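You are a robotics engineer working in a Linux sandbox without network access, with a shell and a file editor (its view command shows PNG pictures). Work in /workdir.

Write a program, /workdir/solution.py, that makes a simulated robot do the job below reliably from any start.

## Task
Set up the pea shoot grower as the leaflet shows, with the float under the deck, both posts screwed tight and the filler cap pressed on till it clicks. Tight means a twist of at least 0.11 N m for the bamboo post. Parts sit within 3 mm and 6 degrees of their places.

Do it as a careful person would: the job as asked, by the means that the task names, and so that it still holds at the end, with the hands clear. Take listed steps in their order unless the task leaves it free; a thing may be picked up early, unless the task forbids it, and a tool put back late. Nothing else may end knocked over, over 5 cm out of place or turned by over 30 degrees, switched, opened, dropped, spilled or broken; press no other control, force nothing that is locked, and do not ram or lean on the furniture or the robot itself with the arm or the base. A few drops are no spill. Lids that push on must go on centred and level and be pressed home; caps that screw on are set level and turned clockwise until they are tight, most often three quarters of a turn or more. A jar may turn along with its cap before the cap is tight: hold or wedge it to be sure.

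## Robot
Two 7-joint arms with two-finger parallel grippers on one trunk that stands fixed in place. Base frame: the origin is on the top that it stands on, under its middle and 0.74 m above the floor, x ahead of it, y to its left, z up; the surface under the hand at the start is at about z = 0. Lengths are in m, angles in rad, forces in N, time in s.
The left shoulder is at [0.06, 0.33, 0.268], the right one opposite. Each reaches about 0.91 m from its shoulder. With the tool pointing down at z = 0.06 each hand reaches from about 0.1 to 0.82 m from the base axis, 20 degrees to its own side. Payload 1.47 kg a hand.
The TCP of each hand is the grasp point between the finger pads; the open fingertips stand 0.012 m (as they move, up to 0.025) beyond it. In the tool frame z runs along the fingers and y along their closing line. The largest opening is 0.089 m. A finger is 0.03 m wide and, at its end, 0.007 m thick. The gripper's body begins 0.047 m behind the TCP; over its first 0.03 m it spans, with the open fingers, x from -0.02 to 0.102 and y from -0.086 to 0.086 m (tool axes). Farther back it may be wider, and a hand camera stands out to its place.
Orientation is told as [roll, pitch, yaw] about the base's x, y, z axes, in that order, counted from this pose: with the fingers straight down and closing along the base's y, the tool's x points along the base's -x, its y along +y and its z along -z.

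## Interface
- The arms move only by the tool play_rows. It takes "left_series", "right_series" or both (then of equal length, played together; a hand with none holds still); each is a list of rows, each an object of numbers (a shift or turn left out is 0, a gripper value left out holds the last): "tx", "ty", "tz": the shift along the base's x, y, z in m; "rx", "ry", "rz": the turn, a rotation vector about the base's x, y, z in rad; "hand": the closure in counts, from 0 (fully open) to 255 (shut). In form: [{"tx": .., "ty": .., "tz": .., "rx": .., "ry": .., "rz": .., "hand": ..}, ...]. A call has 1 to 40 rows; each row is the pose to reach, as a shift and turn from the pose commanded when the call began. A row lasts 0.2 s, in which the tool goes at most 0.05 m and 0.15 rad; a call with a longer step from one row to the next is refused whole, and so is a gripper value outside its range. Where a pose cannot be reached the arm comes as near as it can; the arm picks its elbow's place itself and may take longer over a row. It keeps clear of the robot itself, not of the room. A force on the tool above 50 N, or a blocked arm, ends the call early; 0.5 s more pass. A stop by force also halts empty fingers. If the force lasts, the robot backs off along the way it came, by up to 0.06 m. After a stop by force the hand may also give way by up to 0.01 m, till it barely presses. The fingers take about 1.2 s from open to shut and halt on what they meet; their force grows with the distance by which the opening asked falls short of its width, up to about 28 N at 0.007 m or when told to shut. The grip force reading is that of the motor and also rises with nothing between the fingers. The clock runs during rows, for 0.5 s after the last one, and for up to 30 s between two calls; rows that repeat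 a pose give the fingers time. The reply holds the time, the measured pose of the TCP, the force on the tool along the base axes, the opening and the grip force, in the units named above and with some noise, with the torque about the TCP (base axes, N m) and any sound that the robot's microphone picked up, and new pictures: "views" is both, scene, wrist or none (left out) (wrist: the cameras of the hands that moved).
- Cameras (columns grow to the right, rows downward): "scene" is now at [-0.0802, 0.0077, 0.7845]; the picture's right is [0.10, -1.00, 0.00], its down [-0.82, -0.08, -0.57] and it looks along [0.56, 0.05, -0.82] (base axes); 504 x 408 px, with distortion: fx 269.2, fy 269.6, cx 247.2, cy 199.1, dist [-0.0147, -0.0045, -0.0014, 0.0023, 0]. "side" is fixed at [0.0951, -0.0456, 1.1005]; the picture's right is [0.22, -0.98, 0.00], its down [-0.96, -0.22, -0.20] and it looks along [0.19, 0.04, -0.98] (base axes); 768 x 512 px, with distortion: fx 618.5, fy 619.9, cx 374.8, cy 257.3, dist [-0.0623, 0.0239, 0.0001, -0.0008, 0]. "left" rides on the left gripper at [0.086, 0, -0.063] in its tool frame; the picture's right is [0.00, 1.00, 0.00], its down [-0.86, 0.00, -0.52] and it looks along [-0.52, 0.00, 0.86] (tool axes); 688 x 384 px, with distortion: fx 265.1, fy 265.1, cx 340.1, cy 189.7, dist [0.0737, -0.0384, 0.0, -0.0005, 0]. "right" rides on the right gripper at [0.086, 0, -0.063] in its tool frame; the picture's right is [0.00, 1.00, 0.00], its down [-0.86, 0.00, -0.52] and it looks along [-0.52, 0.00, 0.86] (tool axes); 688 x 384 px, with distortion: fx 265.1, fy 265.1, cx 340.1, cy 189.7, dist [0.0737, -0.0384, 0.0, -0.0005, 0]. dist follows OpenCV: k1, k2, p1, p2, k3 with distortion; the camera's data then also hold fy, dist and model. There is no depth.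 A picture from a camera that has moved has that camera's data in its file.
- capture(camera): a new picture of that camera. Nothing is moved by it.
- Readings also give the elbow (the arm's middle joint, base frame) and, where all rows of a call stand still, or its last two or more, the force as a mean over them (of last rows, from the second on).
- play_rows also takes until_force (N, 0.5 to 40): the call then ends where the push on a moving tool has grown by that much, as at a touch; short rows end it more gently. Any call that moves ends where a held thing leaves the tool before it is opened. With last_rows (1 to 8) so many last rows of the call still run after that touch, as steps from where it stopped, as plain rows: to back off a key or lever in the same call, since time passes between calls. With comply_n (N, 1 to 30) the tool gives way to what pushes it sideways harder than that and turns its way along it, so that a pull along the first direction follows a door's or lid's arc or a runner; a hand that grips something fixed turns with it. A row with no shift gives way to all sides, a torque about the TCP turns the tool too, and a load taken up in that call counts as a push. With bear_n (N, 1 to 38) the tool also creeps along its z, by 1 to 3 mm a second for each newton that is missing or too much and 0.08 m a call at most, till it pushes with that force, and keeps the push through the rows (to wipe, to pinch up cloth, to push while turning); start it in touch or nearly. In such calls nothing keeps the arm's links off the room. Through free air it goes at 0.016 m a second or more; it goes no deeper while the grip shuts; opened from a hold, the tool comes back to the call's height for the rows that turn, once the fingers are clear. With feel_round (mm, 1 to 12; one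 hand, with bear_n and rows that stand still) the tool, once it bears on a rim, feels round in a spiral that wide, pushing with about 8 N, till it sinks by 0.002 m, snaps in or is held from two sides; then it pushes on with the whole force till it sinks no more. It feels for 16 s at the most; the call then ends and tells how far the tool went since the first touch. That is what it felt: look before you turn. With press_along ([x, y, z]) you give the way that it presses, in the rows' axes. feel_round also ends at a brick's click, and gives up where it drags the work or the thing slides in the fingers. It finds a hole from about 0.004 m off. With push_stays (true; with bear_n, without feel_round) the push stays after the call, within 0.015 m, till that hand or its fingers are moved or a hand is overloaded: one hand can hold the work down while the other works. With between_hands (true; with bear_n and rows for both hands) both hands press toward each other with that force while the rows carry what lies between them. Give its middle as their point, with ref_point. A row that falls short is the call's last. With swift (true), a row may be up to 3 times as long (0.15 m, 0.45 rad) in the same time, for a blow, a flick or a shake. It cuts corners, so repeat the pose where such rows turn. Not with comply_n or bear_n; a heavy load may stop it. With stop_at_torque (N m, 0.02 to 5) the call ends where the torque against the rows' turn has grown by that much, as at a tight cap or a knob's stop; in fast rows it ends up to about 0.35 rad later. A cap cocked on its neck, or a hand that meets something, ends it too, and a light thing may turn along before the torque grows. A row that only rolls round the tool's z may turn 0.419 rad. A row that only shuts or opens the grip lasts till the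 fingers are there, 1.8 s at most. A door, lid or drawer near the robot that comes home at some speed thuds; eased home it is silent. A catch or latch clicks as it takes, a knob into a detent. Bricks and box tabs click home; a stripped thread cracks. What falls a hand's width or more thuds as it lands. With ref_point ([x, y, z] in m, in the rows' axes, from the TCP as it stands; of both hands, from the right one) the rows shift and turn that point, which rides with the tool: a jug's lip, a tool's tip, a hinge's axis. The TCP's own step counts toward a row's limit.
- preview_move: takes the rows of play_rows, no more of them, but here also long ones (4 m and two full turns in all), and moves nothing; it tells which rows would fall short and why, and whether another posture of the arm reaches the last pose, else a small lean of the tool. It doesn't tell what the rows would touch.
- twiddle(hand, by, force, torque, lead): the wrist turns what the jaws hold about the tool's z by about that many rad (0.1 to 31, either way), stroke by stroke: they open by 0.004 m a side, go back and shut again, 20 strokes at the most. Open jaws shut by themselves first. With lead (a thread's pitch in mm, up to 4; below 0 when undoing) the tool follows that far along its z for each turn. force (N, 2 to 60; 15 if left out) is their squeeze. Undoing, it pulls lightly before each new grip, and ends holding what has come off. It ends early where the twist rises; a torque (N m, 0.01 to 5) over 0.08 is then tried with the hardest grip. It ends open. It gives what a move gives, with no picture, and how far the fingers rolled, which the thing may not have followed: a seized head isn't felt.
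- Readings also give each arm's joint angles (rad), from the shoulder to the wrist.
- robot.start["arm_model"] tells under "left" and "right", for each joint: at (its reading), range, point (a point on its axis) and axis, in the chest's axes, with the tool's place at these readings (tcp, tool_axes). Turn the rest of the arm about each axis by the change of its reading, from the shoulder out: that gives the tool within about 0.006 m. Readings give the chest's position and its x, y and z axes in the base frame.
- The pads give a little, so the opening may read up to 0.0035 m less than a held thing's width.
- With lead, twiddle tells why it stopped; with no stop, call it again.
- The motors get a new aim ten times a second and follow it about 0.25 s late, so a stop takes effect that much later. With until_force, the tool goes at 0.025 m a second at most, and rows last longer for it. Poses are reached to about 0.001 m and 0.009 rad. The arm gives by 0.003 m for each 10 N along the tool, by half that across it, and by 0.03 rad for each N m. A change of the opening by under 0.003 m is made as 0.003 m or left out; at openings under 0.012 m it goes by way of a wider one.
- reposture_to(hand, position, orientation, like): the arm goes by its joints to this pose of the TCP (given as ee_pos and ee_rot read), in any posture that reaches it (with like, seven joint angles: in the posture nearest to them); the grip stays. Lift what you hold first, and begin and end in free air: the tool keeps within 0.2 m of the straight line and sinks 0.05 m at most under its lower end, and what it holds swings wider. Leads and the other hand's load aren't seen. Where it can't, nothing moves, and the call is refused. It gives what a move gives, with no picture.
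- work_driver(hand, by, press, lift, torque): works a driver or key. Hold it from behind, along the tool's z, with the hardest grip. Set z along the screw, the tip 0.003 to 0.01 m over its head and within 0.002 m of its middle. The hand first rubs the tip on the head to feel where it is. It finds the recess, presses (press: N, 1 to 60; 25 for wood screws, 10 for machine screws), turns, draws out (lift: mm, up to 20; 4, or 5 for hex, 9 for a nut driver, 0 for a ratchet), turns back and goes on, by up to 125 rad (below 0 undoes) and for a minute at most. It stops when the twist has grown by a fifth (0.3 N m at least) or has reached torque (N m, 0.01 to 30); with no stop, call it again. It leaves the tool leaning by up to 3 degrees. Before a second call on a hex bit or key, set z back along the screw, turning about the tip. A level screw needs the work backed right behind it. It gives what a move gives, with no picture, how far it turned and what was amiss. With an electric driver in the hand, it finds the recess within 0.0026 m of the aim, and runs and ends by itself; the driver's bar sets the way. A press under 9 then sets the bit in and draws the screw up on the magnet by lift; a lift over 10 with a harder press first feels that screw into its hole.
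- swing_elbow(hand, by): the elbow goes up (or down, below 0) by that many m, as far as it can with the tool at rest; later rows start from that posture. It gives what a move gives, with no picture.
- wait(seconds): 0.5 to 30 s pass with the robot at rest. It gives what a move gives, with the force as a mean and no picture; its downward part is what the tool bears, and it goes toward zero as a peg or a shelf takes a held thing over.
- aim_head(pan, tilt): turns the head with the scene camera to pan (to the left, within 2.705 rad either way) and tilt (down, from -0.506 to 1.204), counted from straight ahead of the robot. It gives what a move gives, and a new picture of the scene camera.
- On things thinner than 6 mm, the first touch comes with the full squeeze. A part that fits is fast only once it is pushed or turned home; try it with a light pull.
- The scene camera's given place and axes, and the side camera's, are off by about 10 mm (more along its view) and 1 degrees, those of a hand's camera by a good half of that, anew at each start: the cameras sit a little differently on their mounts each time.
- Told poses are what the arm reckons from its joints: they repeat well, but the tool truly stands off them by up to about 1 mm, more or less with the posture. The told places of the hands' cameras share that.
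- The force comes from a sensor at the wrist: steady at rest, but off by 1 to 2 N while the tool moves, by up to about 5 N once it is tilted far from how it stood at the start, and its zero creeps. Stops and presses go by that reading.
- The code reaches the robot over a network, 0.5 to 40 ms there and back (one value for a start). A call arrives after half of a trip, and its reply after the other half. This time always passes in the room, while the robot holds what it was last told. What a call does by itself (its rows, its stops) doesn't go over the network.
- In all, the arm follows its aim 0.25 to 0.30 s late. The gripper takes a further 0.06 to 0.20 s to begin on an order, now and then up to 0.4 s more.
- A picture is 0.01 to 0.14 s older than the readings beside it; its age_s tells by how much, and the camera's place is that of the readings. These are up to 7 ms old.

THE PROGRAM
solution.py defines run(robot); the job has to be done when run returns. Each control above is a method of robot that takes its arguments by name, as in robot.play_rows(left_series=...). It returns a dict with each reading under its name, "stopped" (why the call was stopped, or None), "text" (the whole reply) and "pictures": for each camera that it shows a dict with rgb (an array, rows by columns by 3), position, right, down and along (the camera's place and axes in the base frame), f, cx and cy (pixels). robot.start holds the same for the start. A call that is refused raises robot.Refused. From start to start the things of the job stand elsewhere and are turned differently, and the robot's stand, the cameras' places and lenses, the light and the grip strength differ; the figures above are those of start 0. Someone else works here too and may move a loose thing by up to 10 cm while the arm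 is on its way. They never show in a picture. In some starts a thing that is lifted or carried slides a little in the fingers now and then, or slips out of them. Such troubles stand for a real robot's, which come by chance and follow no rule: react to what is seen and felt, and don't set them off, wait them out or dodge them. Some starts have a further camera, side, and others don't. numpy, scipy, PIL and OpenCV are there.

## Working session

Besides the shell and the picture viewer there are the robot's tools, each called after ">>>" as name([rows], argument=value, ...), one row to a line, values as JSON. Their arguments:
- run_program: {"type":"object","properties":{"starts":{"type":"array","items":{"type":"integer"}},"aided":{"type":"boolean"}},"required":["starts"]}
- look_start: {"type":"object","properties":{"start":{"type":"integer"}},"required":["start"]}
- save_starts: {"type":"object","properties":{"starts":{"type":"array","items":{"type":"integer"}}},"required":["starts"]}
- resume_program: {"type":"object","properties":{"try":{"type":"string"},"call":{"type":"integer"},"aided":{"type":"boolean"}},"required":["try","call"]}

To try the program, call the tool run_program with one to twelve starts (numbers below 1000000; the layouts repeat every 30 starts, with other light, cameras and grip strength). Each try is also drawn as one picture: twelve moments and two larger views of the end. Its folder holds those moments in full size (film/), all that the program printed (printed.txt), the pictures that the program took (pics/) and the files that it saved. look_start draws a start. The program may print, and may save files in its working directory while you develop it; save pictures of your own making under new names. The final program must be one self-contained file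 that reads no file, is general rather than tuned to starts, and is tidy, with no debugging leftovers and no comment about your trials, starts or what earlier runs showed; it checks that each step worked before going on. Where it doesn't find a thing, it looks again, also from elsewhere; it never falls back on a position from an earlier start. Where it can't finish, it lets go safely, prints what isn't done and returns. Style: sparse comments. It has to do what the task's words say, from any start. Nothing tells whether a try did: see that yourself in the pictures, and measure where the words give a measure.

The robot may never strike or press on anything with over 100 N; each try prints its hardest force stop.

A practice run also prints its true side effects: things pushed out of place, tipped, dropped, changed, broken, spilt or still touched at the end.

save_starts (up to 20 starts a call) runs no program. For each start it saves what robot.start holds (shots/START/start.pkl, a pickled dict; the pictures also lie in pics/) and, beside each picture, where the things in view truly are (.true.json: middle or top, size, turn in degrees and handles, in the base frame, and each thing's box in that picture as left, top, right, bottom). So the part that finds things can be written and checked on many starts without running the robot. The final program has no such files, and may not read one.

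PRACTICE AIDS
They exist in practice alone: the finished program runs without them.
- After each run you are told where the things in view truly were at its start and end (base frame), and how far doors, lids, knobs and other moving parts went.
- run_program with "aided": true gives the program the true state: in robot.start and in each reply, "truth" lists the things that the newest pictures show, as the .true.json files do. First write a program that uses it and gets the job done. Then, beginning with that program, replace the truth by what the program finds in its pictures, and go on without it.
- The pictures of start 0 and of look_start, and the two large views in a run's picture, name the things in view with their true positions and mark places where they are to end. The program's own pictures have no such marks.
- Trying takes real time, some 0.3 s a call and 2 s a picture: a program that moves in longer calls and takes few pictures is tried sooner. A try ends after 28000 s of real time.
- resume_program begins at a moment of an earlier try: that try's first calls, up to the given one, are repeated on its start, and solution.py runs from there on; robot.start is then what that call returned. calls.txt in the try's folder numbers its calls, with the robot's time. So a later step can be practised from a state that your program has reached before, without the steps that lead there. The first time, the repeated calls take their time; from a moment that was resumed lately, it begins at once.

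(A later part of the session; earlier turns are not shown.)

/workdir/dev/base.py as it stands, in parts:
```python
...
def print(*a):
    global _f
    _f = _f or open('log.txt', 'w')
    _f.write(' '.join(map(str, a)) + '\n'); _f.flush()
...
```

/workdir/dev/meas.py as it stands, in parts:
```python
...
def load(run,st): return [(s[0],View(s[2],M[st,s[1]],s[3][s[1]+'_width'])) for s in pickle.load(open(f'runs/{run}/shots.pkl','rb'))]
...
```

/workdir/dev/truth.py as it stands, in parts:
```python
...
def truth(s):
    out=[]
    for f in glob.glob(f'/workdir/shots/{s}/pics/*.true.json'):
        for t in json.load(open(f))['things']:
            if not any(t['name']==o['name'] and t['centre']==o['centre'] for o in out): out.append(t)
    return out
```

View /workdir/tmp/a.png

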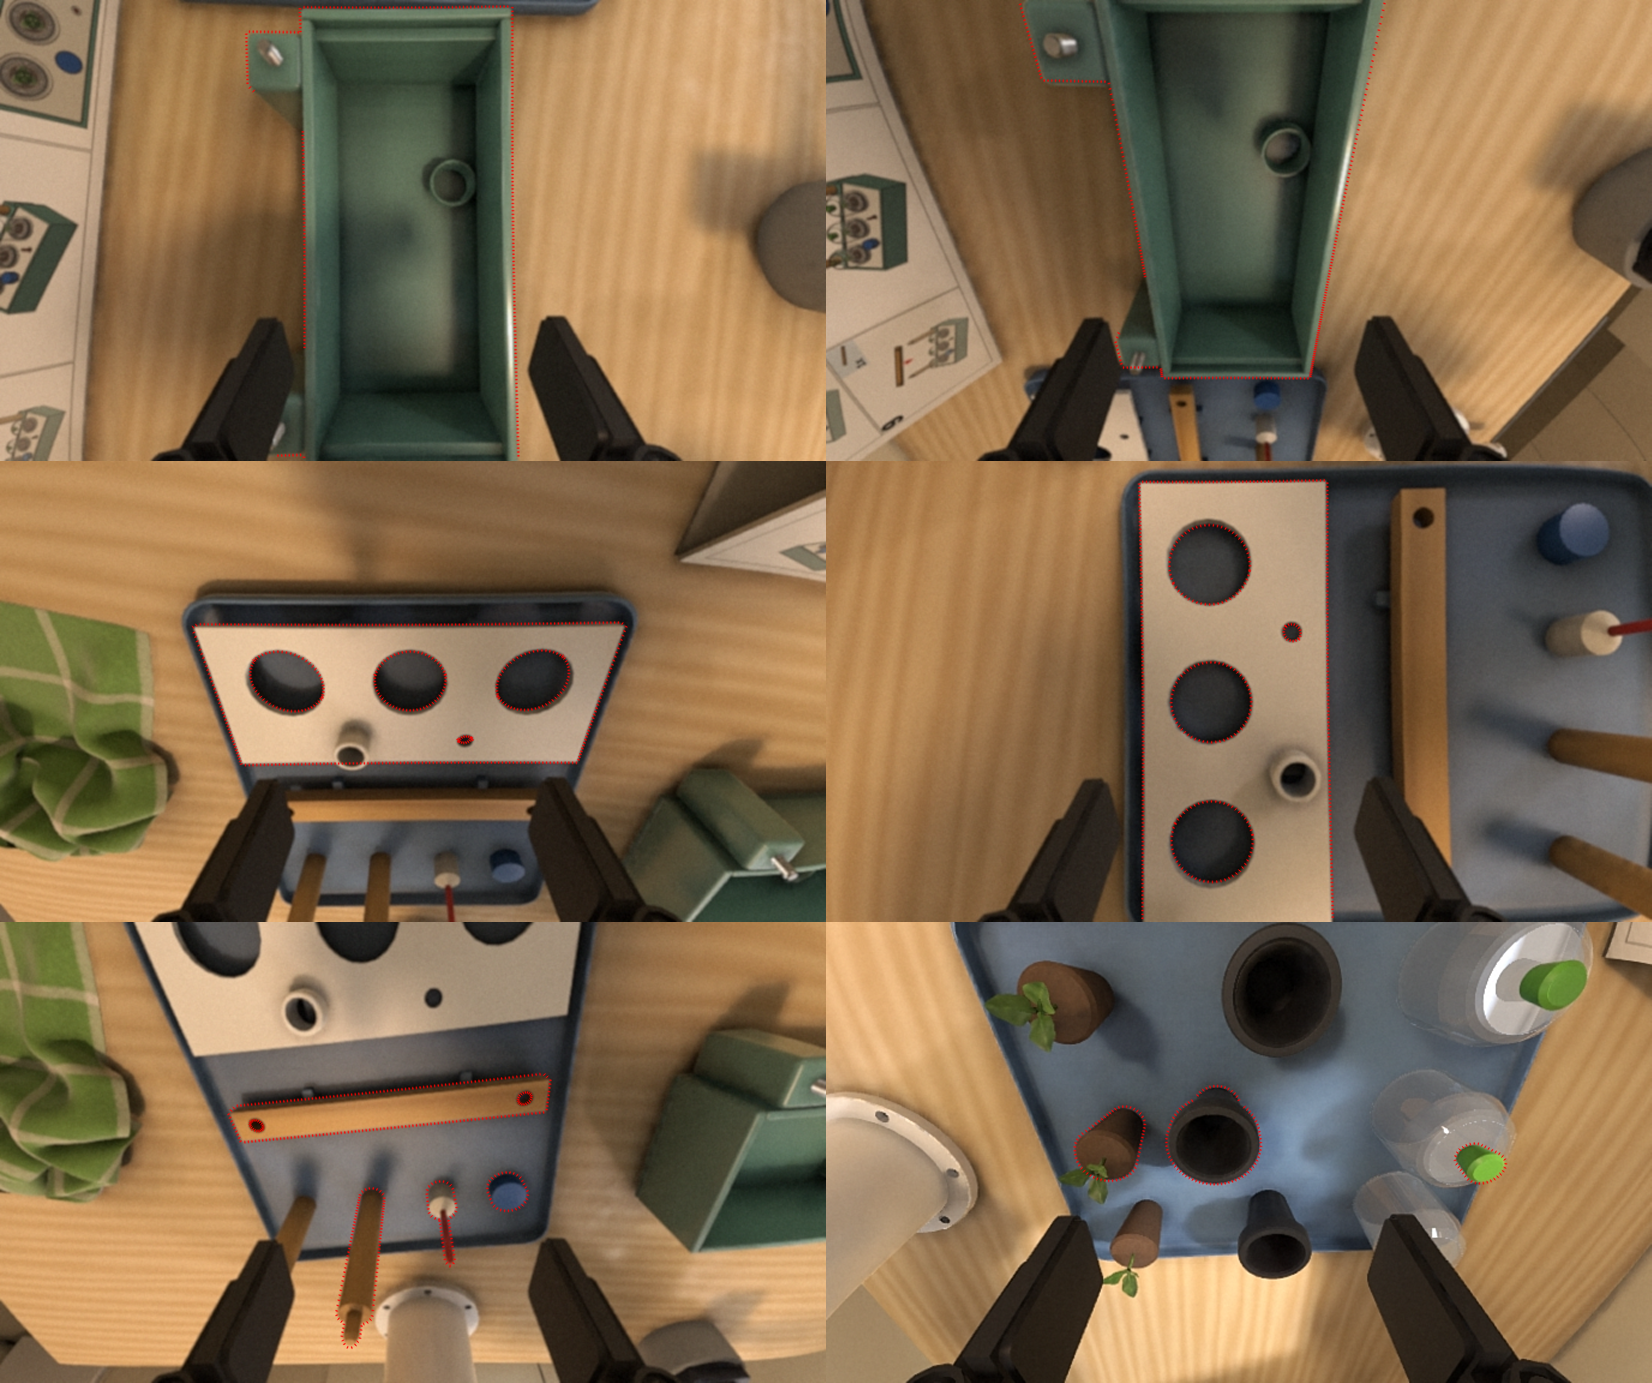

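```bash
cd /workdir; ls; ls src dev runs; cat src/10_geometry.py; cat src/30_vision.py
```

```text
dev
pics
runs
shots
solution.py
src
start0
tmp
dev:
ba1.py
ba2.py
base.py
cam.py
col.py
fing.py
fing2.py
kin.py
meas.py
mont.py
rect.py
truth.py

runs:
003_start0
004_start0
005_start0
005_start19
005_start24
006_start0
006_start24
006_start7
007_start0
008_start0
009_start0

src:
10_geometry.py
30_vision.py
"""Assembles the pea shoot grower in the order of its leaflet."""
import cv2
import numpy as np
from scipy.optimize import least_squares
from scipy.spatial.transform import Rotation

MM = 0.001
UP = np.array([0.0, 0.0, 1.0])
DOWN = np.diag([-1.0, 1.0, -1.0])


def frame(p=(0, 0, 0), R=None):
    T = np.eye(4)
    T[:3, 3] = p
    if R is not None:
        T[:3, :3] = R
    return T


def spin(vector):
    return Rotation.from_rotvec(vector).as_matrix()


def flat(x, y, z=0.0, yaw=0.0):
    return frame((x, y, z), spin(UP * yaw))


def moved(T, x=0.0, y=0.0, z=0.0):
    return frame((x, y, z)) @ T


def apply(T, points):
    return np.asarray(points, float) @ T[:3, :3].T + T[:3, 3]


def inverse(T):
    return frame(-T[:3, :3].T @ T[:3, 3], T[:3, :3].T)


def wrap(angle):
    return (angle + np.pi) % (2 * np.pi) - np.pi


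def unit(v):
    return v / (np.linalg.norm(v, axis=-1, keepdims=True) + 1e-12)


def heading(T):
    return np.arctan2(T[1, 0] - T[0, 1], T[0, 0] + T[1, 1])


def tilt(T):
    return np.arccos(np.clip(T[2, 2], -1, 1))


def gap(A, B):
    return np.linalg.norm(A[:2, 3] - B[:2, 3])


def swing(a, b):
    """The least rotation that takes direction a to direction b."""
    axis = np.cross(a, b)
    return spin(unit(axis) * np.arctan2(np.linalg.norm(axis), np.dot(a, b)))


def tool_axes(yaw, lean=0.0):
    """Fingers down and the camera facing yaw; lean tips the wrist toward the camera's side."""
    return spin(UP * yaw) @ spin([0, -lean, 0]) @ DOWN


def fingertip(opening):
    return np.interp(opening / MM, [0, 14, 30, 47, 68, 89], [24, 24.7, 24.3, 22.6, 18.5, 12]) * MM


def box(x0, x1, y0, y1, z0, z1):
    return np.array([(x, y, z) for x in (x0, x1) for y in (y0, y1) for z in (z0, z1)]) * MM


def ring(r, z, x=0.0, y=0.0, n=48):
    a = np.arange(n) * 2 * np.pi / n
    return np.c_[x + r * np.cos(a), y + r * np.sin(a), np.full(n, z)] * MM


def lathe(*profile, x=0.0, y=0.0):
    return np.vstack([ring(r, z, x, y) for r, z in profile])


CAMERA = frame((0.086, 0, -0.063), [[0, -0.8557, -0.5175], [1, 0, 0], [0, -0.5175, 0.8557]])


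class View:
    """A picture with its camera. mount corrects the told place (shift and turn, camera axes)."""

    def __init__(self, picture, mount=np.zeros(6), opening=None):
        self.rgb = np.asarray(picture["rgb"])
        self.image = cv2.GaussianBlur(self.rgb.astype(np.float32), (0, 0), 0.6)
        u, _, vt = np.linalg.svd(np.array([picture[k] for k in ("right", "down", "along")], float).T)
        self.told = frame(picture["position"], u @ vt)
        self.tool = self.told @ inverse(CAMERA)
        self.f = np.array([picture["f"], picture.get("fy", picture["f"])], float)
        self.c = np.array([picture["cx"], picture["cy"]], float)
        self.dist = np.array(picture.get("dist", np.zeros(5)), float)
        self.remount(mount)
        self.clear = np.zeros(self.rgb.shape[:2], np.uint8)
        self.clear[2:-2, 2:-2] = 1
        if opening is not None:
            self.hide(finger_solids(opening), self.tool, 3)

    def remount(self, mount):
        self.pose = self.told @ frame(mount[:3], spin(mount[3:]))
        self.eye = self.pose[:3, 3]

    def normalised(self, points):
        q = (points - self.eye) @ self.pose[:3, :3]
        return q[..., :2] / np.maximum(q[..., 2:], 0.005)

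    def project(self, points):
        q = self.normalised(np.asarray(points, float))
        x, y = q[..., 0], q[..., 1]
        k1, k2, p1, p2, k3 = self.dist
        r = np.minimum(x * x + y * y, 2.4)
        g = 1 + r * (k1 + r * (k2 + r * k3))
        bent = np.stack([x * g + 2 * p1 * x * y + p2 * (r + 2 * x * x), y * g + p1 * (r + 2 * y * y) + 2 * p2 * x * y], -1)
        return np.clip(bent * self.f + self.c, -1e4, 1e4)

    def bearings(self, pixels):
        K = np.array([[self.f[0], 0, self.c[0]], [0, self.f[1], self.c[1]], [0, 0, 1]])
        q = cv2.undistortPointsIter(np.asarray(pixels, float).reshape(-1, 1, 2), K, self.dist, None, None, (3, 30, 1e-9))
        return unit(np.c_[q.reshape(-1, 2), np.ones(len(q))])

    def hide(self, solids, T, margin=3):
        for solid in solids:
            hull = cv2.convexHull(np.round(self.project(apply(T, solid))).astype(np.int32))
            cv2.fillConvexPoly(self.clear, hull, 0)
            cv2.polylines(self.clear, [hull], True, 0, 2 * margin)
        return self

    def sees(self, pixels):
        h, w = self.clear.shape
        u, v = np.round(pixels[..., 0]).astype(int), np.round(pixels[..., 1]).astype(int)
        return self.clear[np.clip(v, 0, h - 1), np.clip(u, 0, w - 1)] > 0

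    def sample(self, pixels, image=None):
        image = self.image if image is None else image
        q = pixels.reshape(-1, 2).astype(np.float32)
        q = np.r_[q, np.zeros((-len(q) % 1024, 2), np.float32)].reshape(-1, 1024, 2)
        values = cv2.remap(image, q, None, cv2.INTER_LINEAR, borderMode=cv2.BORDER_REPLICATE)
        return values.reshape((-1,) + image.shape[2:])[:pixels.size // 2].reshape(pixels.shape[:-1] + image.shape[2:])


def finger_solids(opening):
    w, tip = opening / MM / 2, fingertip(opening) / MM
    one = [box(-16, 16, w, w + 7, tip - 18, tip - 1), box(-16, 16, w, w + 12, tip - 42, tip - 17),
           np.r_[box(-16, 16, w, w + 17, tip - 42, tip - 40), box(-16, 16, w - 4, w + 40, -44, -42)]]
    return one + [s * [1, -1, 1] for s in one]


def outline(part, T, view, spacing=3.0):
    """Points of the part's visible outline (its own frame), their pixels and outward picture normals."""
    plane = [view.normalised(apply(T, s)) * view.f for s in part.solids]
    corners = [cv2.convexHull(p.astype(np.float32), returnPoints=False)[:, 0] for p in plane]
    points, tangents = [], []
    for i, (solid, p, k) in enumerate(zip(part.solids, plane, corners)):
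        k = np.r_[k, k[0]]
        run = np.r_[0, np.cumsum(np.linalg.norm(np.diff(p[k], axis=0), axis=1))]
        s = np.linspace(0, run[-1], int(np.clip(run[-1] / spacing, 12, 400)), endpoint=False)
        j = np.searchsorted(run, s, "right") - 1
        a, b = solid[k[j]], solid[k[j + 1]]
        P = a + (b - a) * ((s - run[j]) / (run[j + 1] - run[j]))[:, None]
        q = view.normalised(apply(T, P)) * view.f
        keep = np.full(len(P), i not in part.faint)
        for other, (po, ko) in enumerate(zip(plane, corners)):
            if other != i:
                sides = unit(np.roll(po[ko], -1, 0) - po[ko]) @ [[0, -1], [1, 0]]
                keep &= (q @ sides.T - (sides * po[ko]).sum(1)).max(1) > 1.0
        points.append(P[keep])
        tangents.append(unit(b - a)[keep])
    eye = apply(inverse(T), view.eye)
    for x, y, r, bottom, top in part.holes:
        P = ring(r, top, x, y, int(np.clip(3 * r, 20, 60)))
        inward = unit(np.c_[[x * MM, y * MM] - P[:, :2], np.zeros(len(P))])
        P[((eye - P) * inward).sum(1) > 0, 2] = bottom * MM
        points.append(P)
        tangents.append(np.cross(inward, UP) * np.sign(eye[2] - top * MM))
    P, tangents = np.vstack(points), np.vstack(tangents)
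    pixels = view.project(apply(T, P))
    along = unit(view.project(apply(T, P + 1e-4 * tangents)) - pixels)
    keep = view.sees(pixels) & (P[:, 2] >= part.lowest * MM)
    return P[keep], pixels[keep], along[keep] @ [[0, -1], [1, 0]]


def edge_profiles(part, view, pixels, normals, reach):
    """Edge strength along each normal, counted only where the inner side has more of the part's hue."""
    steps = np.arange(-reach - 1.5, reach + 1.6, 0.5)
    line = pixels[:, None] + steps[None, :, None] * normals[:, None]
    across = (normals @ [[0, 1], [-1, 0]])[:, None]
    colour = sum(view.sample(line + k * across) for k in (-1, 0, 1)) / 3
    strength = np.linalg.norm(colour[:, 4:-2] - colour[:, 2:-4], axis=2)
    if part.hue is not None:
        step = np.log((colour[:, :-6] + 6) / (colour[:, 6:] + 6))
        strength *= np.clip(step @ part.hue / 0.05 + 0.3, 0, 1)
    return steps[3:-3], strength


def edge_matches(part, T, view, reach):
    P, pixels, normals = outline(part, T, view)
    if not len(P):
        return P, pixels, normals, np.zeros(0), np.zeros(0)
    steps, strength = edge_profiles(part, view, pixels, normals, reach)
    peaks = (strength[:, 1:-1] >= strength[:, :-2]) & (strength[:, 1:-1] > strength[:, 2:])
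    best = np.argmax(peaks * strength[:, 1:-1] * np.exp(-0.7 * (steps[1:-1] / reach) ** 2), 1)
    i = np.arange(len(P))
    a, b, c = strength[i, best], strength[i, best + 1], strength[i, best + 2]
    offset = steps[best + 1] + 0.25 * np.clip((a - c) / np.minimum(a - 2 * b + c, -1e-6), -1, 1)
    return P, pixels + offset[:, None] * normals, normals, offset, peaks[i, best] * np.clip((b - 2) / 8, 0, 1)


def nudged(T, step, pivot):
    R = spin(step[3:])
    return frame(pivot - R @ pivot + step[:3], R) @ T


def fit(part, T, views, slack, reaches=(6, 4, 2.5, 2, 2), pivot=None, axes=np.eye(3)):
    """Moves the part onto the pictures' edges. slack: likely shift (m) and turn (rad) along axes.

    Returns the pose and the share of the outline that then lies on an edge."""
    slack = np.array(slack, float)
    basis = np.kron(np.eye(2), axes)[:, slack > 0] * slack[slack > 0]
    pivot = T[:3, 3] if pivot is None else pivot
    x = np.zeros(basis.shape[1])
    for reach in reaches:
        found = [(v,) + edge_matches(part, nudged(T, basis @ x, pivot), v, reach) for v in views]
        weight = np.concatenate([m[5] for m in found])
        if weight.sum() < 6:
            return T, 0.0

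        def misfit(x):
            pose = nudged(T, basis @ x, pivot)
            return np.concatenate([((v.project(apply(pose, P)) - at) * n).sum(1) for v, P, at, n, _, _ in found])

        for _ in range(4):
            e = misfit(x)
            J = np.array([(misfit(x + 1e-3 * d) - e) / 1e-3 for d in np.eye(len(x))]).T
            w = weight / (1 + (e / (0.3 * reach)) ** 2) ** 2
            x -= np.linalg.solve(J.T * w @ J + 3 * np.eye(len(x)), J.T * w @ e + 3 * x)
    return nudged(T, basis @ x, pivot), float(np.mean(np.minimum(2 * weight, 1) * (np.abs(misfit(x)) < 1.2)))
```

```bash
cd /workdir; cat dev/meas.py; cat dev/ba2.py; cat dev/base.py; cat dev/kin.py; cat dev/truth.py; cat dev/mont.py
```

```text
import sys,pickle; sys.path.insert(0,'dev')
exec(open('src/10_geometry.py').read()); exec(open('src/30_vision.py').read())
np.set_printoptions(linewidth=200,suppress=True,precision=2)
M=pickle.load(open('tmp/mounts.pkl','rb'))
class Part:
    def __init__(s,solids,holes=(),hue=None,faint=(),lowest=-1): s.solids=solids; s.holes=holes; s.hue=None if hue is None else np.array(hue,float); s.faint=faint; s.lowest=lowest
def load(run,st): return [(s[0],View(s[2],M[st,s[1]],s[3][s[1]+'_width'])) for s in pickle.load(open(f'runs/{run}/shots.pkl','rb'))]
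def draw(v,items,scale=2):
    im=cv2.resize(np.ascontiguousarray(v.rgb[:,:,::-1]),None,fx=scale,fy=scale,interpolation=cv2.INTER_CUBIC)
    for part,T in items:
        P,px,n=outline(part,T,v)
        for p,d in zip((px+0.5)*scale-0.5,n): cv2.line(im,tuple(np.round(p*16).astype(int)),tuple(np.round((p+d*2)*16).astype(int)),(0,0,255),1,cv2.LINE_AA,4)
    return im
def fitdims(make,d0,T,views,slack):
    d=np.array(d0,float)
    for it in range(4):
        T,q=fit(make(*d),T,views,slack,(5,3,2) if it==0 else (2,2))
        def cost(dd):
            c=0
            for v in views:
                P,px,n=outline(make(*dd),T,v)
                if len(P): 
                    st,s=edge_profiles(make(*dd),v,px,n,0.5); c+=np.sqrt(s[:,1]).mean()
            return c
        for i in range(len(d)):
            g=np.arange(-1.5,1.51,0.15)/(1+it*0.7); c=[cost(d+np.eye(len(d))[i]*x) for x in g]; d[i]+=g[np.argmax(np.convolve(c,[1,2,1],'same'))]
    print('dims',d,'pos',T[:3,3]*1000,'yaw %.2f q %.2f'%(np.degrees(heading(T)),q))
    for v in views:
        t,q=fit(make(*d),T,[v],[s if i in(0,1,5) else 0 for i,s in enumerate(slack)],(3,2,2)); print('    ',(t[:2,3]-T[:2,3])*1000,'%.2f q %.2f'%(np.degrees(wrap(heading(t)-heading(T))),q),end='')
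    print()
    return d,T
if __name__=='__main__':
    L=load('007_start0',0); g=lambda t:[v for k,v in L if k==t]
    mk=lambda a,b,h,l0,l1,ly: Part([box(-a,a,-b,b,0,h),box(l0,l1,b-5,ly,0,h),box(-l1,-l0,b-5,ly,0,h)],hue=(-1,1,0),lowest=60)
    d,T=fitdims(mk,(128,58,70,85,115,88),flat(0.315,0.0187,0,np.radians(-85)),g('trough'),[.005,.005,0,0,0,.05]); ims=[draw(v,[(mk(*d),T)],1.2) for v in g('trough')[2:4]]
    mk=lambda a,b,t,r,px,py,sx,sy,sr: Part([box(-a,a,-b,b,0,t)],[(k*px,py,r,0,t) for k in(-1,0,1)]+[(sx,sy,sr,0,t)],hue=(1,0.5,0))
    d,T=fitdims(mk,(121,51,4,22.5,75,16,40,-30,5),flat(0.446,0.377,0.02,np.radians(-84)),g('deck'),[.005,.005,0.001,0,0,.05]); ims+=[draw(v,[(mk(*d),T)],1.2) for v in g('deck')[1:3]]
    mk=lambda a,b,h,r: Part([box(-a,a,-b,b,0,12)],[(k*h,0,r,12,12) for k in(-1,1)],hue=(1,0,-0.5))
    d,T=fitdims(mk,(116,12,100,5.5),flat(0.342,0.366,0.012,np.radians(-84)),g('row'),[.005,.005,0.001,0,0,.05]); it=[(mk(*d),T)]
    mk=lambda r,h,pr: Part([lathe((r,0),(r,h)),lathe((pr,h),(pr,128),(2.5,132))],hue=(1,0,-1))
    d,T=fitdims(mk,(11,114,4.5),flat(0.244,0.386,0.004),g('row'),[.005,.005,0,0,0,0]); it+=[(mk(*d),T)]
    mk=lambda r,h,pr: Part([lathe((r,0),(r,h)),lathe((pr,h),(pr,78),(1,82))],hue=(1,0,0))
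    d,T=fitdims(mk,(12,22,2.5),flat(0.251,0.321,0.004),g('row'),[.005,.005,0,0,0,0]); it+=[(mk(*d),T)]
    mk=lambda r,h: Part([lathe((r,0),(r,h))],hue=(-1,0,1))
    d,T=fitdims(mk,(15.5,15),flat(0.258,0.262,0.004),g('row'),[.005,.005,0,0,0,0]); it+=[(mk(*d),T)]
    ims.append(draw(g('row')[0],it,1.2))
    mk=lambda r0,r1,r2,h: Part([lathe((r0,0),(r1,h)),lathe((r2,h),(r2,55),(r2-1,56))],hue=(-.3,-.3,-.4))
    d,T=fitdims(mk,(16.5,22,27,44),flat(0.318,-0.279,0.004),g('tray'),[.005,.005,0,0,0,0]); it=[(mk(*d),T)]
    mk=lambda r0,r1,h,r2: Part([lathe((r0,0),(r1,h),(r2,50))],hue=(1,-1,0))
    d,T=fitdims(mk,(12,18,46,15.5),flat(0.251,-0.29,0.004),g('tray'),[.005,.005,0,0,0,0]); it+=[(mk(*d),T)]
    mk=lambda r0,h,r1,r2: Part([lathe((r0,h),(r1,76.5),(r2,78))],hue=(0,1,-1))
    d,T=fitdims(mk,(7,65,8.7,7.3),flat(0.46,-0.28,0.004),g('tray'),[.005,.005,0,0,0,0]); it+=[(mk(*d),T)]
    ims.append(draw(g('tray')[1],it,1.2))
    cv2.imwrite('tmp/a.png',np.vstack([np.hstack(ims[i:i+2]) for i in range(0,6,2)]))
import sys; sys.path.insert(0,'dev')
from cam import *
sift=cv2.SIFT_create(contrastThreshold=0.012, enable_precise_upscale=True)
def matches(V):
    F=[sift.detectAndCompute(cv2.cvtColor(v.rgb,cv2.COLOR_RGB2GRAY),None) for v in V]
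    bf=cv2.BFMatcher(); pairs=[]
    for i in range(len(V)):
        for j in range(i+1,len(V)):
            m=[a for a,b in bf.knnMatch(F[i][1],F[j][1],k=2) if a.distance<0.72*b.distance]
            if not m: continue
            a=np.array([F[i][0][k.queryIdx].pt for k in m]); b=np.array([F[j][0][k.trainIdx].pt for k in m])
            ok=np.linalg.norm(a-b,axis=1)>6
            if ok.sum()>3: pairs.append((i,j,V[i].local(a[ok]),V[j].local(b[ok])))
    return pairs
def solve(V,pairs,verbose=False):
    def res(m):
        for v in V: v.set(m)
        out=[]
        for i,j,a,b in pairs:
            a=a@V[i].R.T; b=b@V[j].R.T; t=V[j].p-V[i].p; t/=np.linalg.norm(t)
            na=np.cross(t,a); nb=np.cross(t,b)
            out.append(265*np.sum(na*b,1)/np.sqrt((na**2).sum(1)+(nb**2).sum(1)))
        return np.concatenate(out)
    m=np.zeros(6)
    for sc in (3,1,0.4):
        r=least_squares(res,m,loss='cauchy',f_scale=sc,x_scale=0.01); m=r.x
    e=res(m); print(len(e),(abs(e)<1).sum(),'%.2f'%np.std(e[abs(e)<1.5]),np.round(m*1000,2), 'sd',np.round(1000*0.4*np.sqrt(np.diag(np.linalg.inv(r.jac.T@r.jac))),2))
    if verbose:
        k=0
        for i,j,a,b in pairs:
            x=e[k:k+len(a)];k+=len(a); g=x[abs(x)<2]
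            if len(g)>12: print(i,j,len(g),np.round(np.median(g),2),end=' | ')
        print()
    return m
if __name__=='__main__':
  M={}
  for st in (0,7,24):
    shots=pickle.load(open(f'runs/006_start{st}/shots.pkl','rb'))
    for h in('left','right'):
        V=[View(s[2]) for s in shots if s[1]==h and s[0] in('cal','over','trough')]
        P=matches(V); print(st,h); M[st,h]=solve(V,P,st==0 and h=='left')
        for sub in ([2,4,6,8],[3,5,7,9,10],[2,3,4,5,6,7]):
            solve(V,[p for p in P if p[0] in sub and p[1] in sub])
  pickle.dump(M,open('tmp/mounts.pkl','wb'))
import numpy as np, cv2, pickle
from scipy.spatial.transform import Rotation as Rot

_f = None
def print(*a):
    global _f
    _f = _f or open('log.txt', 'w')
    _f.write(' '.join(map(str, a)) + '\n'); _f.flush()
DOWN = np.diag([-1.0, 1.0, -1.0])
def rpy(v): return Rot.from_euler('xyz', v).as_matrix() @ DOWN
def down(yaw, pitch=0.0, roll=0.0):
    return Rot.from_euler('z', yaw).as_matrix() @ Rot.from_euler('y', pitch).as_matrix() @ Rot.from_euler('x', roll).as_matrix() @ DOWN
CAM = np.array([0.086, 0, -0.063])

class Bot:
    def __init__(s, robot):
        s.r = robot; s.last = robot.start; s.n = 0; s.shots = []
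    def pose(s, h):
        return np.array(s.last[h + '_ee_pos']), rpy(s.last[h + '_ee_rot'])
    def rows(s, h, pos, R=None, step=0.04, hand=None):
        p0, R0 = s.pose(h)
        R = R0 if R is None else R
        d = np.asarray(pos) - p0; w = Rot.from_matrix(R @ R0.T).as_rotvec()
        n = int(max(1, np.ceil(np.linalg.norm(d) / step), np.ceil(np.linalg.norm(w) / 0.14)))
        out = []
        for i in range(1, n + 1):
            r = dict(zip(('tx', 'ty', 'tz', 'rx', 'ry', 'rz'), map(float, np.r_[d, w] * i / n)))
            if hand is not None: r['hand'] = hand
            out.append(r)
        return out
    def move(s, h, pos, R=None, step=0.04, hand=None, **kw):
        s.last = s.r.play_rows(**{h + '_series': s.rows(h, pos, R, step, hand)}, **kw)
        return s.last
    def snap(s, cam, tag=''):
        r = s.r.capture(camera=cam)
        s.shots.append((tag, cam, r['pictures'][cam], {k: v for k, v in s.last.items() if k != 'pictures'}))
        return r['pictures'][cam]
    def save(s, name='shots.pkl'):
        pickle.dump(s.shots, open(name, 'wb'))
    def cam_at(s, h, cpos, yaw, tilt):
        # tilt: camera axis from straight down, toward the yaw's direction
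        R = down(yaw, -(tilt - np.arcsin(0.517)))
        s.move(h, np.asarray(cpos) - R @ CAM, R)
import numpy as np, pickle
from scipy.spatial.transform import Rotation as Rot
from scipy.optimize import least_squares
st=pickle.load(open('/workdir/shots/0/start.pkl','rb'))
DOWN=np.diag([-1.,1,-1])
def fk(h,q,pts=False):
    m=st['arm_model'][h]; R=np.eye(3); t=np.zeros(3); P=[]
    for i in range(7):
        a=np.array(m['axis'][i]); a/=np.linalg.norm(a); p=np.array(m['point'][i])
        P.append(R@p+t+[0,0,0.268])
        Ri=Rot.from_rotvec(a*(q[i]-m['at'][i])).as_matrix()
        t=t+R@(p-Ri@p); R=R@Ri
    out=(R@np.array(m['tcp'])+t+[0,0,0.268], R@np.array(m['tool_axes']).T)
    return out+(np.array(P),) if pts else out
def down(yaw,pitch=0): return Rot.from_euler('yz',[pitch,yaw]).as_matrix()@DOWN
def ik(h,p,R,q0,fix=None):
    lo,hi=np.array(st['arm_model'][h]['range']).T
    def f(q):
        a,B=fk(h,q); r=np.r_[a-p,0.2*Rot.from_matrix(B@R.T).as_rotvec()]
        return np.r_[r,(q[2]-fix)] if fix is not None else r
    r=least_squares(f,np.clip(q0,lo+.03,hi-.03),bounds=(lo+0.02,hi-0.02)); return r.x,np.linalg.norm(r.fun)
if __name__=='__main__':
    np.set_printoptions(precision=2,suppress=True,linewidth=200)
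    for rad,z,lean in((0.135,0.117,0),(0.135,0.2,0),(0.135,0.28,0),(0.16,0.117,0),(0.19,0.117,0),(0.135,0.065,0),(0.135,0.065,0.2),(0.135,0.065,0.35),(0.135,0.2,0.35),(0.17,0.03,0),(0.17,0.03,0.25)):
        print(rad,z,lean)
        for j3 in (0,-0.4,-0.8,-1.2,-1.6):
            q,e=ik('left',np.array([0.06+rad,0.33,z]),down(np.pi,-lean),np.array([-j3*0.6,-1.2,j3,2.9,j3*0.6,1.5,0]),j3)
            if e<1e-3: print('   ',q,fk('left',q,True)[2][3],fk('left',q,True)[2][4])
import json,glob,numpy as np
def truth(s):
    out=[]
    for f in glob.glob(f'/workdir/shots/{s}/pics/*.true.json'):
        for t in json.load(open(f))['things']:
            if not any(t['name']==o['name'] and t['centre']==o['centre'] for o in out): out.append(t)
    return out
import sys,pickle,cv2,numpy as np
def mont(shots, idx, out, cols=2, scale=1.15, flip=True):
    ims=[]
    for i in idx:
        im=shots[i][2]['rgb'][:,:,::-1]
        if flip: im=im[::-1,::-1]
        im=cv2.resize(np.ascontiguousarray(im),(int(688*scale),int(384*scale)),interpolation=cv2.INTER_CUBIC)
        cv2.putText(im,f'{i} {shots[i][0]}',(5,20),0,0.6,(0,0,255),2); ims.append(im)
    while len(ims)%cols: ims.append(ims[0]*0)
    cv2.imwrite(out,np.vstack([np.hstack(ims[i:i+cols]) for i in range(0,len(ims),cols)]))
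if __name__=='__main__':
    s=pickle.load(open(sys.argv[1],'rb'))
    mont(s,eval(sys.argv[2]),'tmp/a.png' if len(sys.argv)<4 else sys.argv[3])
```

View /workdir/start0/pics/000_side.png

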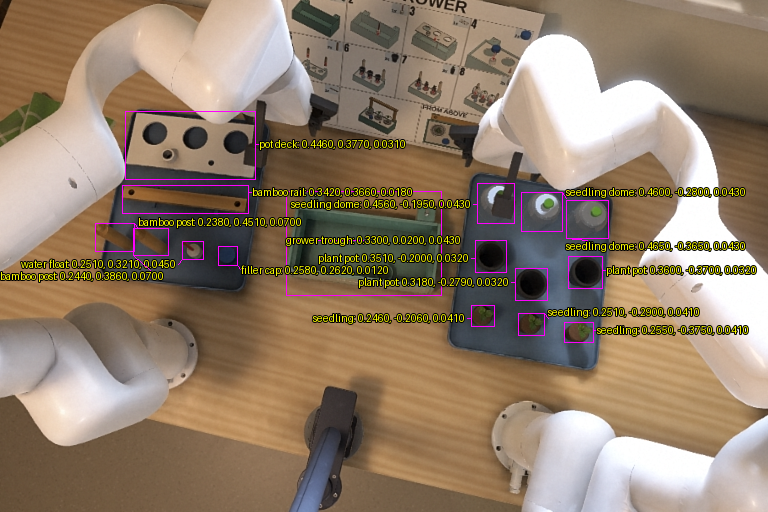

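```bash
cd /workdir; cat dev/rect.py; cat dev/cam.py; python3 -c "
import sys; sys.path.insert(0,'dev')
from truth import *
for t in truth(0): print(t)
"; python3 -c "
import pickle
for r in ('006_start0','007_start0'):
    s=pickle.load(open(f'runs/{r}/shots.pkl','rb')); print([(i,x[0],x[1][0]) for i,x in enumerate(s)])
"
```

```text
import sys; sys.path.insert(0,'dev')
from cam import *
M=pickle.load(open('tmp/mounts.pkl','rb'))
def views(run,st):
    return [View(s[2],M[st,s[1]]) for s in pickle.load(open(f'runs/{run}/shots.pkl','rb'))]
def rect(v,o,ax,ay,xr,yr,res,grid=10,gamma=0.7):
    xs=np.arange(xr[0],xr[1],res); ys=np.arange(yr[1],yr[0],-res)
    P=np.array(o)+xs[None,:,None]*np.array(ax)/1000+ys[:,None,None]*np.array(ay)/1000
    uv=v.project(P).astype(np.float32)
    im=cv2.remap(v.rgb,uv[...,0],uv[...,1],cv2.INTER_CUBIC)[:,:,::-1]
    im=np.ascontiguousarray((255*(im/255.)**gamma).astype(np.uint8)); ov=im.copy()
    for x in range(int(np.ceil(xr[0]/grid))*grid,int(xr[1]),grid):
        u=int(round((x-xr[0])/res)); cv2.line(ov,(u,0),(u,9999),(0,0,255),1); cv2.putText(im,str(x),(u+1,10),0,0.35,(0,255,255),1)
    for y in range(int(np.ceil(yr[0]/grid))*grid,int(yr[1]),grid):
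        u=int(round((yr[1]-y)/res)); cv2.line(ov,(0,u),(9999,u),(0,0,255),1); cv2.putText(im,str(y),(0,u-1),0,0.35,(0,255,255),1)
    return cv2.addWeighted(im,0.75,ov,0.25,0)
def flat(v,c,yaw,z,xr,yr,res,**k):
    a=np.radians(yaw); return rect(v,[c[0],c[1],z],[np.cos(a),np.sin(a),0],[-np.sin(a),np.cos(a),0],xr,yr,res,**k)
def side(v,c,xr,zr,res,**k):
    d=np.array([c[0],c[1],0])-v.p*[1,1,0]; d/=np.linalg.norm(d)
    return rect(v,[c[0],c[1],0],[d[1],-d[0],0],[0,0,1],xr,zr,res,**k)
import numpy as np, cv2, pickle
from scipy.spatial.transform import Rotation as Rot
from scipy.optimize import least_squares
class View:
    def __init__(s, pic, mount=np.zeros(6)):
        s.rgb = pic['rgb']; s.p0 = np.array(pic['position'], float)
        u, _, vt = np.linalg.svd(np.array([pic['right'], pic['down'], pic['along']], float).T)
        s.R0 = u @ vt
        s.K = np.array([[pic['f'], 0, pic['cx']], [0, pic.get('fy', pic['f']), pic['cy']], [0, 0, 1.0]])
        s.dist = np.array(pic.get('dist', np.zeros(5)), float)
        s.set(mount)
    def set(s, m):
        s.p = s.p0 + s.R0 @ m[:3]; s.R = s.R0 @ Rot.from_rotvec(m[3:]).as_matrix(); return s
    def project(s, P):
        q = (np.asarray(P, float) - s.p) @ s.R
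        x, y = q[..., 0] / q[..., 2], q[..., 1] / q[..., 2]
        k1, k2, p1, p2, k3 = s.dist; r = x * x + y * y; g = 1 + r * (k1 + r * (k2 + r * k3))
        return np.stack([s.K[0, 0] * (x * g + 2 * p1 * x * y + p2 * (r + 2 * x * x)) + s.K[0, 2],
                         s.K[1, 1] * (y * g + p1 * (r + 2 * y * y) + 2 * p2 * x * y) + s.K[1, 2]], -1)
    def local(s, uv):
        n = cv2.undistortPointsIter(np.asarray(uv, float).reshape(-1, 1, 2), s.K, s.dist, None, None, (3, 30, 1e-9)).reshape(-1, 2)
        d = np.c_[n, np.ones(len(n))]
        return d / np.linalg.norm(d, axis=1, keepdims=True)
    def rays(s, uv): return s.local(uv) @ s.R.T
    def at(s, uv, z):
        d = s.rays(uv); return s.p + d * ((z - s.p[2]) / d[:, 2])[:, None]
{'name': 'grower trough', 'centre': [0.33, 0.02, 0.043], 'size': [0.256, 0.146, 0.086], 'yaw': -85.0, 'tilt': 0, 'foot_top_z': [0.0, 0.086], 'box': [286, 191, 441, 295]}
{'name': 'water float', 'centre': [0.251, 0.321, 0.045], 'size': [0.024, 0.024, 0.082], 'yaw': -84.0, 'tilt': 0, 'foot_top_z': [0.004, 0.086], 'box': [182, 241, 203, 259]}
{'name': 'pot deck', 'centre': [0.446, 0.377, 0.031], 'size': [0.242, 0.102, 0.022], 'yaw': -84.0, 'tilt': 0, 'foot_top_z': [0.02, 0.042], 'box': [125, 111, 255, 179]}
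{'name': 'plant pot', 'centre': [0.351, -0.2, 0.032], 'size': [0.054, 0.054, 0.056], 'yaw': -87.0, 'tilt': 0, 'foot_top_z': [0.004, 0.06], 'box': [475, 240, 506, 272]}
{'name': 'seedling', 'centre': [0.246, -0.206, 0.041], 'size': [0.036, 0.036, 0.075], 'yaw': -87.0, 'tilt': 0, 'foot_top_z': [0.004, 0.079], 'box': [471, 305, 494, 326]}
{'name': 'seedling dome', 'centre': [0.456, -0.195, 0.043], 'size': [0.061, 0.061, 0.078], 'yaw': -87.0, 'tilt': 0, 'foot_top_z': [0.004, 0.082], 'box': [477, 183, 514, 223]}
{'name': 'plant pot', 'centre': [0.318, -0.279, 0.032], 'size': [0.054, 0.054, 0.056], 'yaw': -31.0, 'tilt': 0, 'foot_top_z': [0.004, 0.06], 'box': [515, 268, 547, 300]}
{'name': 'seedling', 'centre': [0.251, -0.29, 0.041], 'size': [0.036, 0.036, 0.075], 'yaw': -87.0, 'tilt': 0, 'foot_top_z': [0.004, 0.079], 'box': [518, 313, 544, 335]}
{'name': 'seedling dome', 'centre': [0.46, -0.28, 0.043], 'size': [0.061, 0.061, 0.078], 'yaw': -87.0, 'tilt': 0, 'foot_top_z': [0.004, 0.082], 'box': [521, 192, 562, 231]}
{'name': 'plant pot', 'centre': [0.36, -0.37, 0.032], 'size': [0.054, 0.054, 0.056], 'yaw': -87.0, 'tilt': 0, 'foot_top_z': [0.004, 0.06], 'box': [568, 256, 602, 288]}
{'name': 'seedling', 'centre': [0.255, -0.375, 0.041], 'size': [0.036, 0.036, 0.075], 'yaw': -87.0, 'tilt': 0, 'foot_top_z': [0.004, 0.079], 'box': [564, 322, 593, 342]}
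{'name': 'seedling dome', 'centre': [0.465, -0.365, 0.043], 'size': [0.061, 0.061, 0.078], 'yaw': -87.0, 'tilt': 0, 'foot_top_z': [0.004, 0.082], 'box': [566, 200, 608, 238]}
{'name': 'bamboo rail', 'centre': [0.342, 0.366, 0.018], 'size': [0.232, 0.024, 0.012], 'yaw': -84.0, 'tilt': 0, 'foot_top_z': [0.012, 0.024], 'box': [122, 185, 248, 213]}
{'name': 'filler cap', 'centre': [0.258, 0.262, 0.012], 'size': [0.031, 0.031, 0.015], 'yaw': -84.0, 'tilt': 0, 'foot_top_z': [0.004, 0.019], 'box': [218, 246, 237, 265]}
{'name': 'bamboo post', 'centre': [0.238, 0.451, 0.07], 'size': [0.022, 0.022, 0.132], 'yaw': -84.0, 'tilt': 0, 'foot_top_z': [0.004, 0.136], 'box': [95, 223, 134, 251]}
{'name': 'bamboo post', 'centre': [0.244, 0.386, 0.07], 'size': [0.022, 0.022, 0.132], 'yaw': -84.0, 'tilt': 0, 'foot_top_z': [0.004, 0.136], 'box': [133, 228, 168, 255]}
[(0, 'over', 'l'), (1, 'trough', 'l'), (2, 'cal', 'l'), (3, 'cal', 'l'), (4, 'cal', 'l'), (5, 'cal', 'l'), (6, 'cal', 'l'), (7, 'cal', 'l'), (8, 'cal', 'l'), (9, 'cal', 'l'), (10, 'cal', 'l'), (11, 'rep', 'l'), (12, 'rep', 'l'), (13, 'rep', 'l'), (14, 'fing', 'l'), (15, 'fing', 'l'), (16, 'fing', 'l'), (17, 'fing', 'l'), (18, 'fing', 'l'), (19, 'over', 'r'), (20, 'trough', 'r'), (21, 'cal', 'r'), (22, 'cal', 'r'), (23, 'cal', 'r'), (24, 'cal', 'r'), (25, 'cal', 'r'), (26, 'cal', 'r'), (27, 'cal', 'r'), (28, 'cal', 'r'), (29, 'cal', 'r'), (30, 'rep', 'r'), (31, 'rep', 'r'), (32, 'rep', 'r'), (33, 'fing', 'r'), (34, 'fing', 'r'), (35, 'fing', 'r'), (36, 'fing', 'r'), (37, 'fing', 'r')]
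[(0, 'grip', 'r'), (1, 'grip', 'r'), (2, 'grip', 'r'), (3, 'trough', 'l'), (4, 'trough', 'l'), (5, 'trough', 'l'), (6, 'trough', 'l'), (7, 'trough', 'l'), (8, 'trough', 'l'), (9, 'deck', 'l'), (10, 'deck', 'l'), (11, 'deck', 'l'), (12, 'deck', 'l'), (13, 'row', 'l'), (14, 'row', 'l'), (15, 'tray', 'r'), (16, 'tray', 'r'), (17, 'tray', 'r'), (18, 'tray', 'r')]
```

```bash
cd /workdir; python3 dev/mont.py runs/007_start0/shots.pkl "[3,4,5,6,7,8]" tmp/a.png; python3 dev/mont.py runs/007_start0/shots.pkl "[9,10,11,12,13,14]" tmp/b.png
```

```text
(no output)
```

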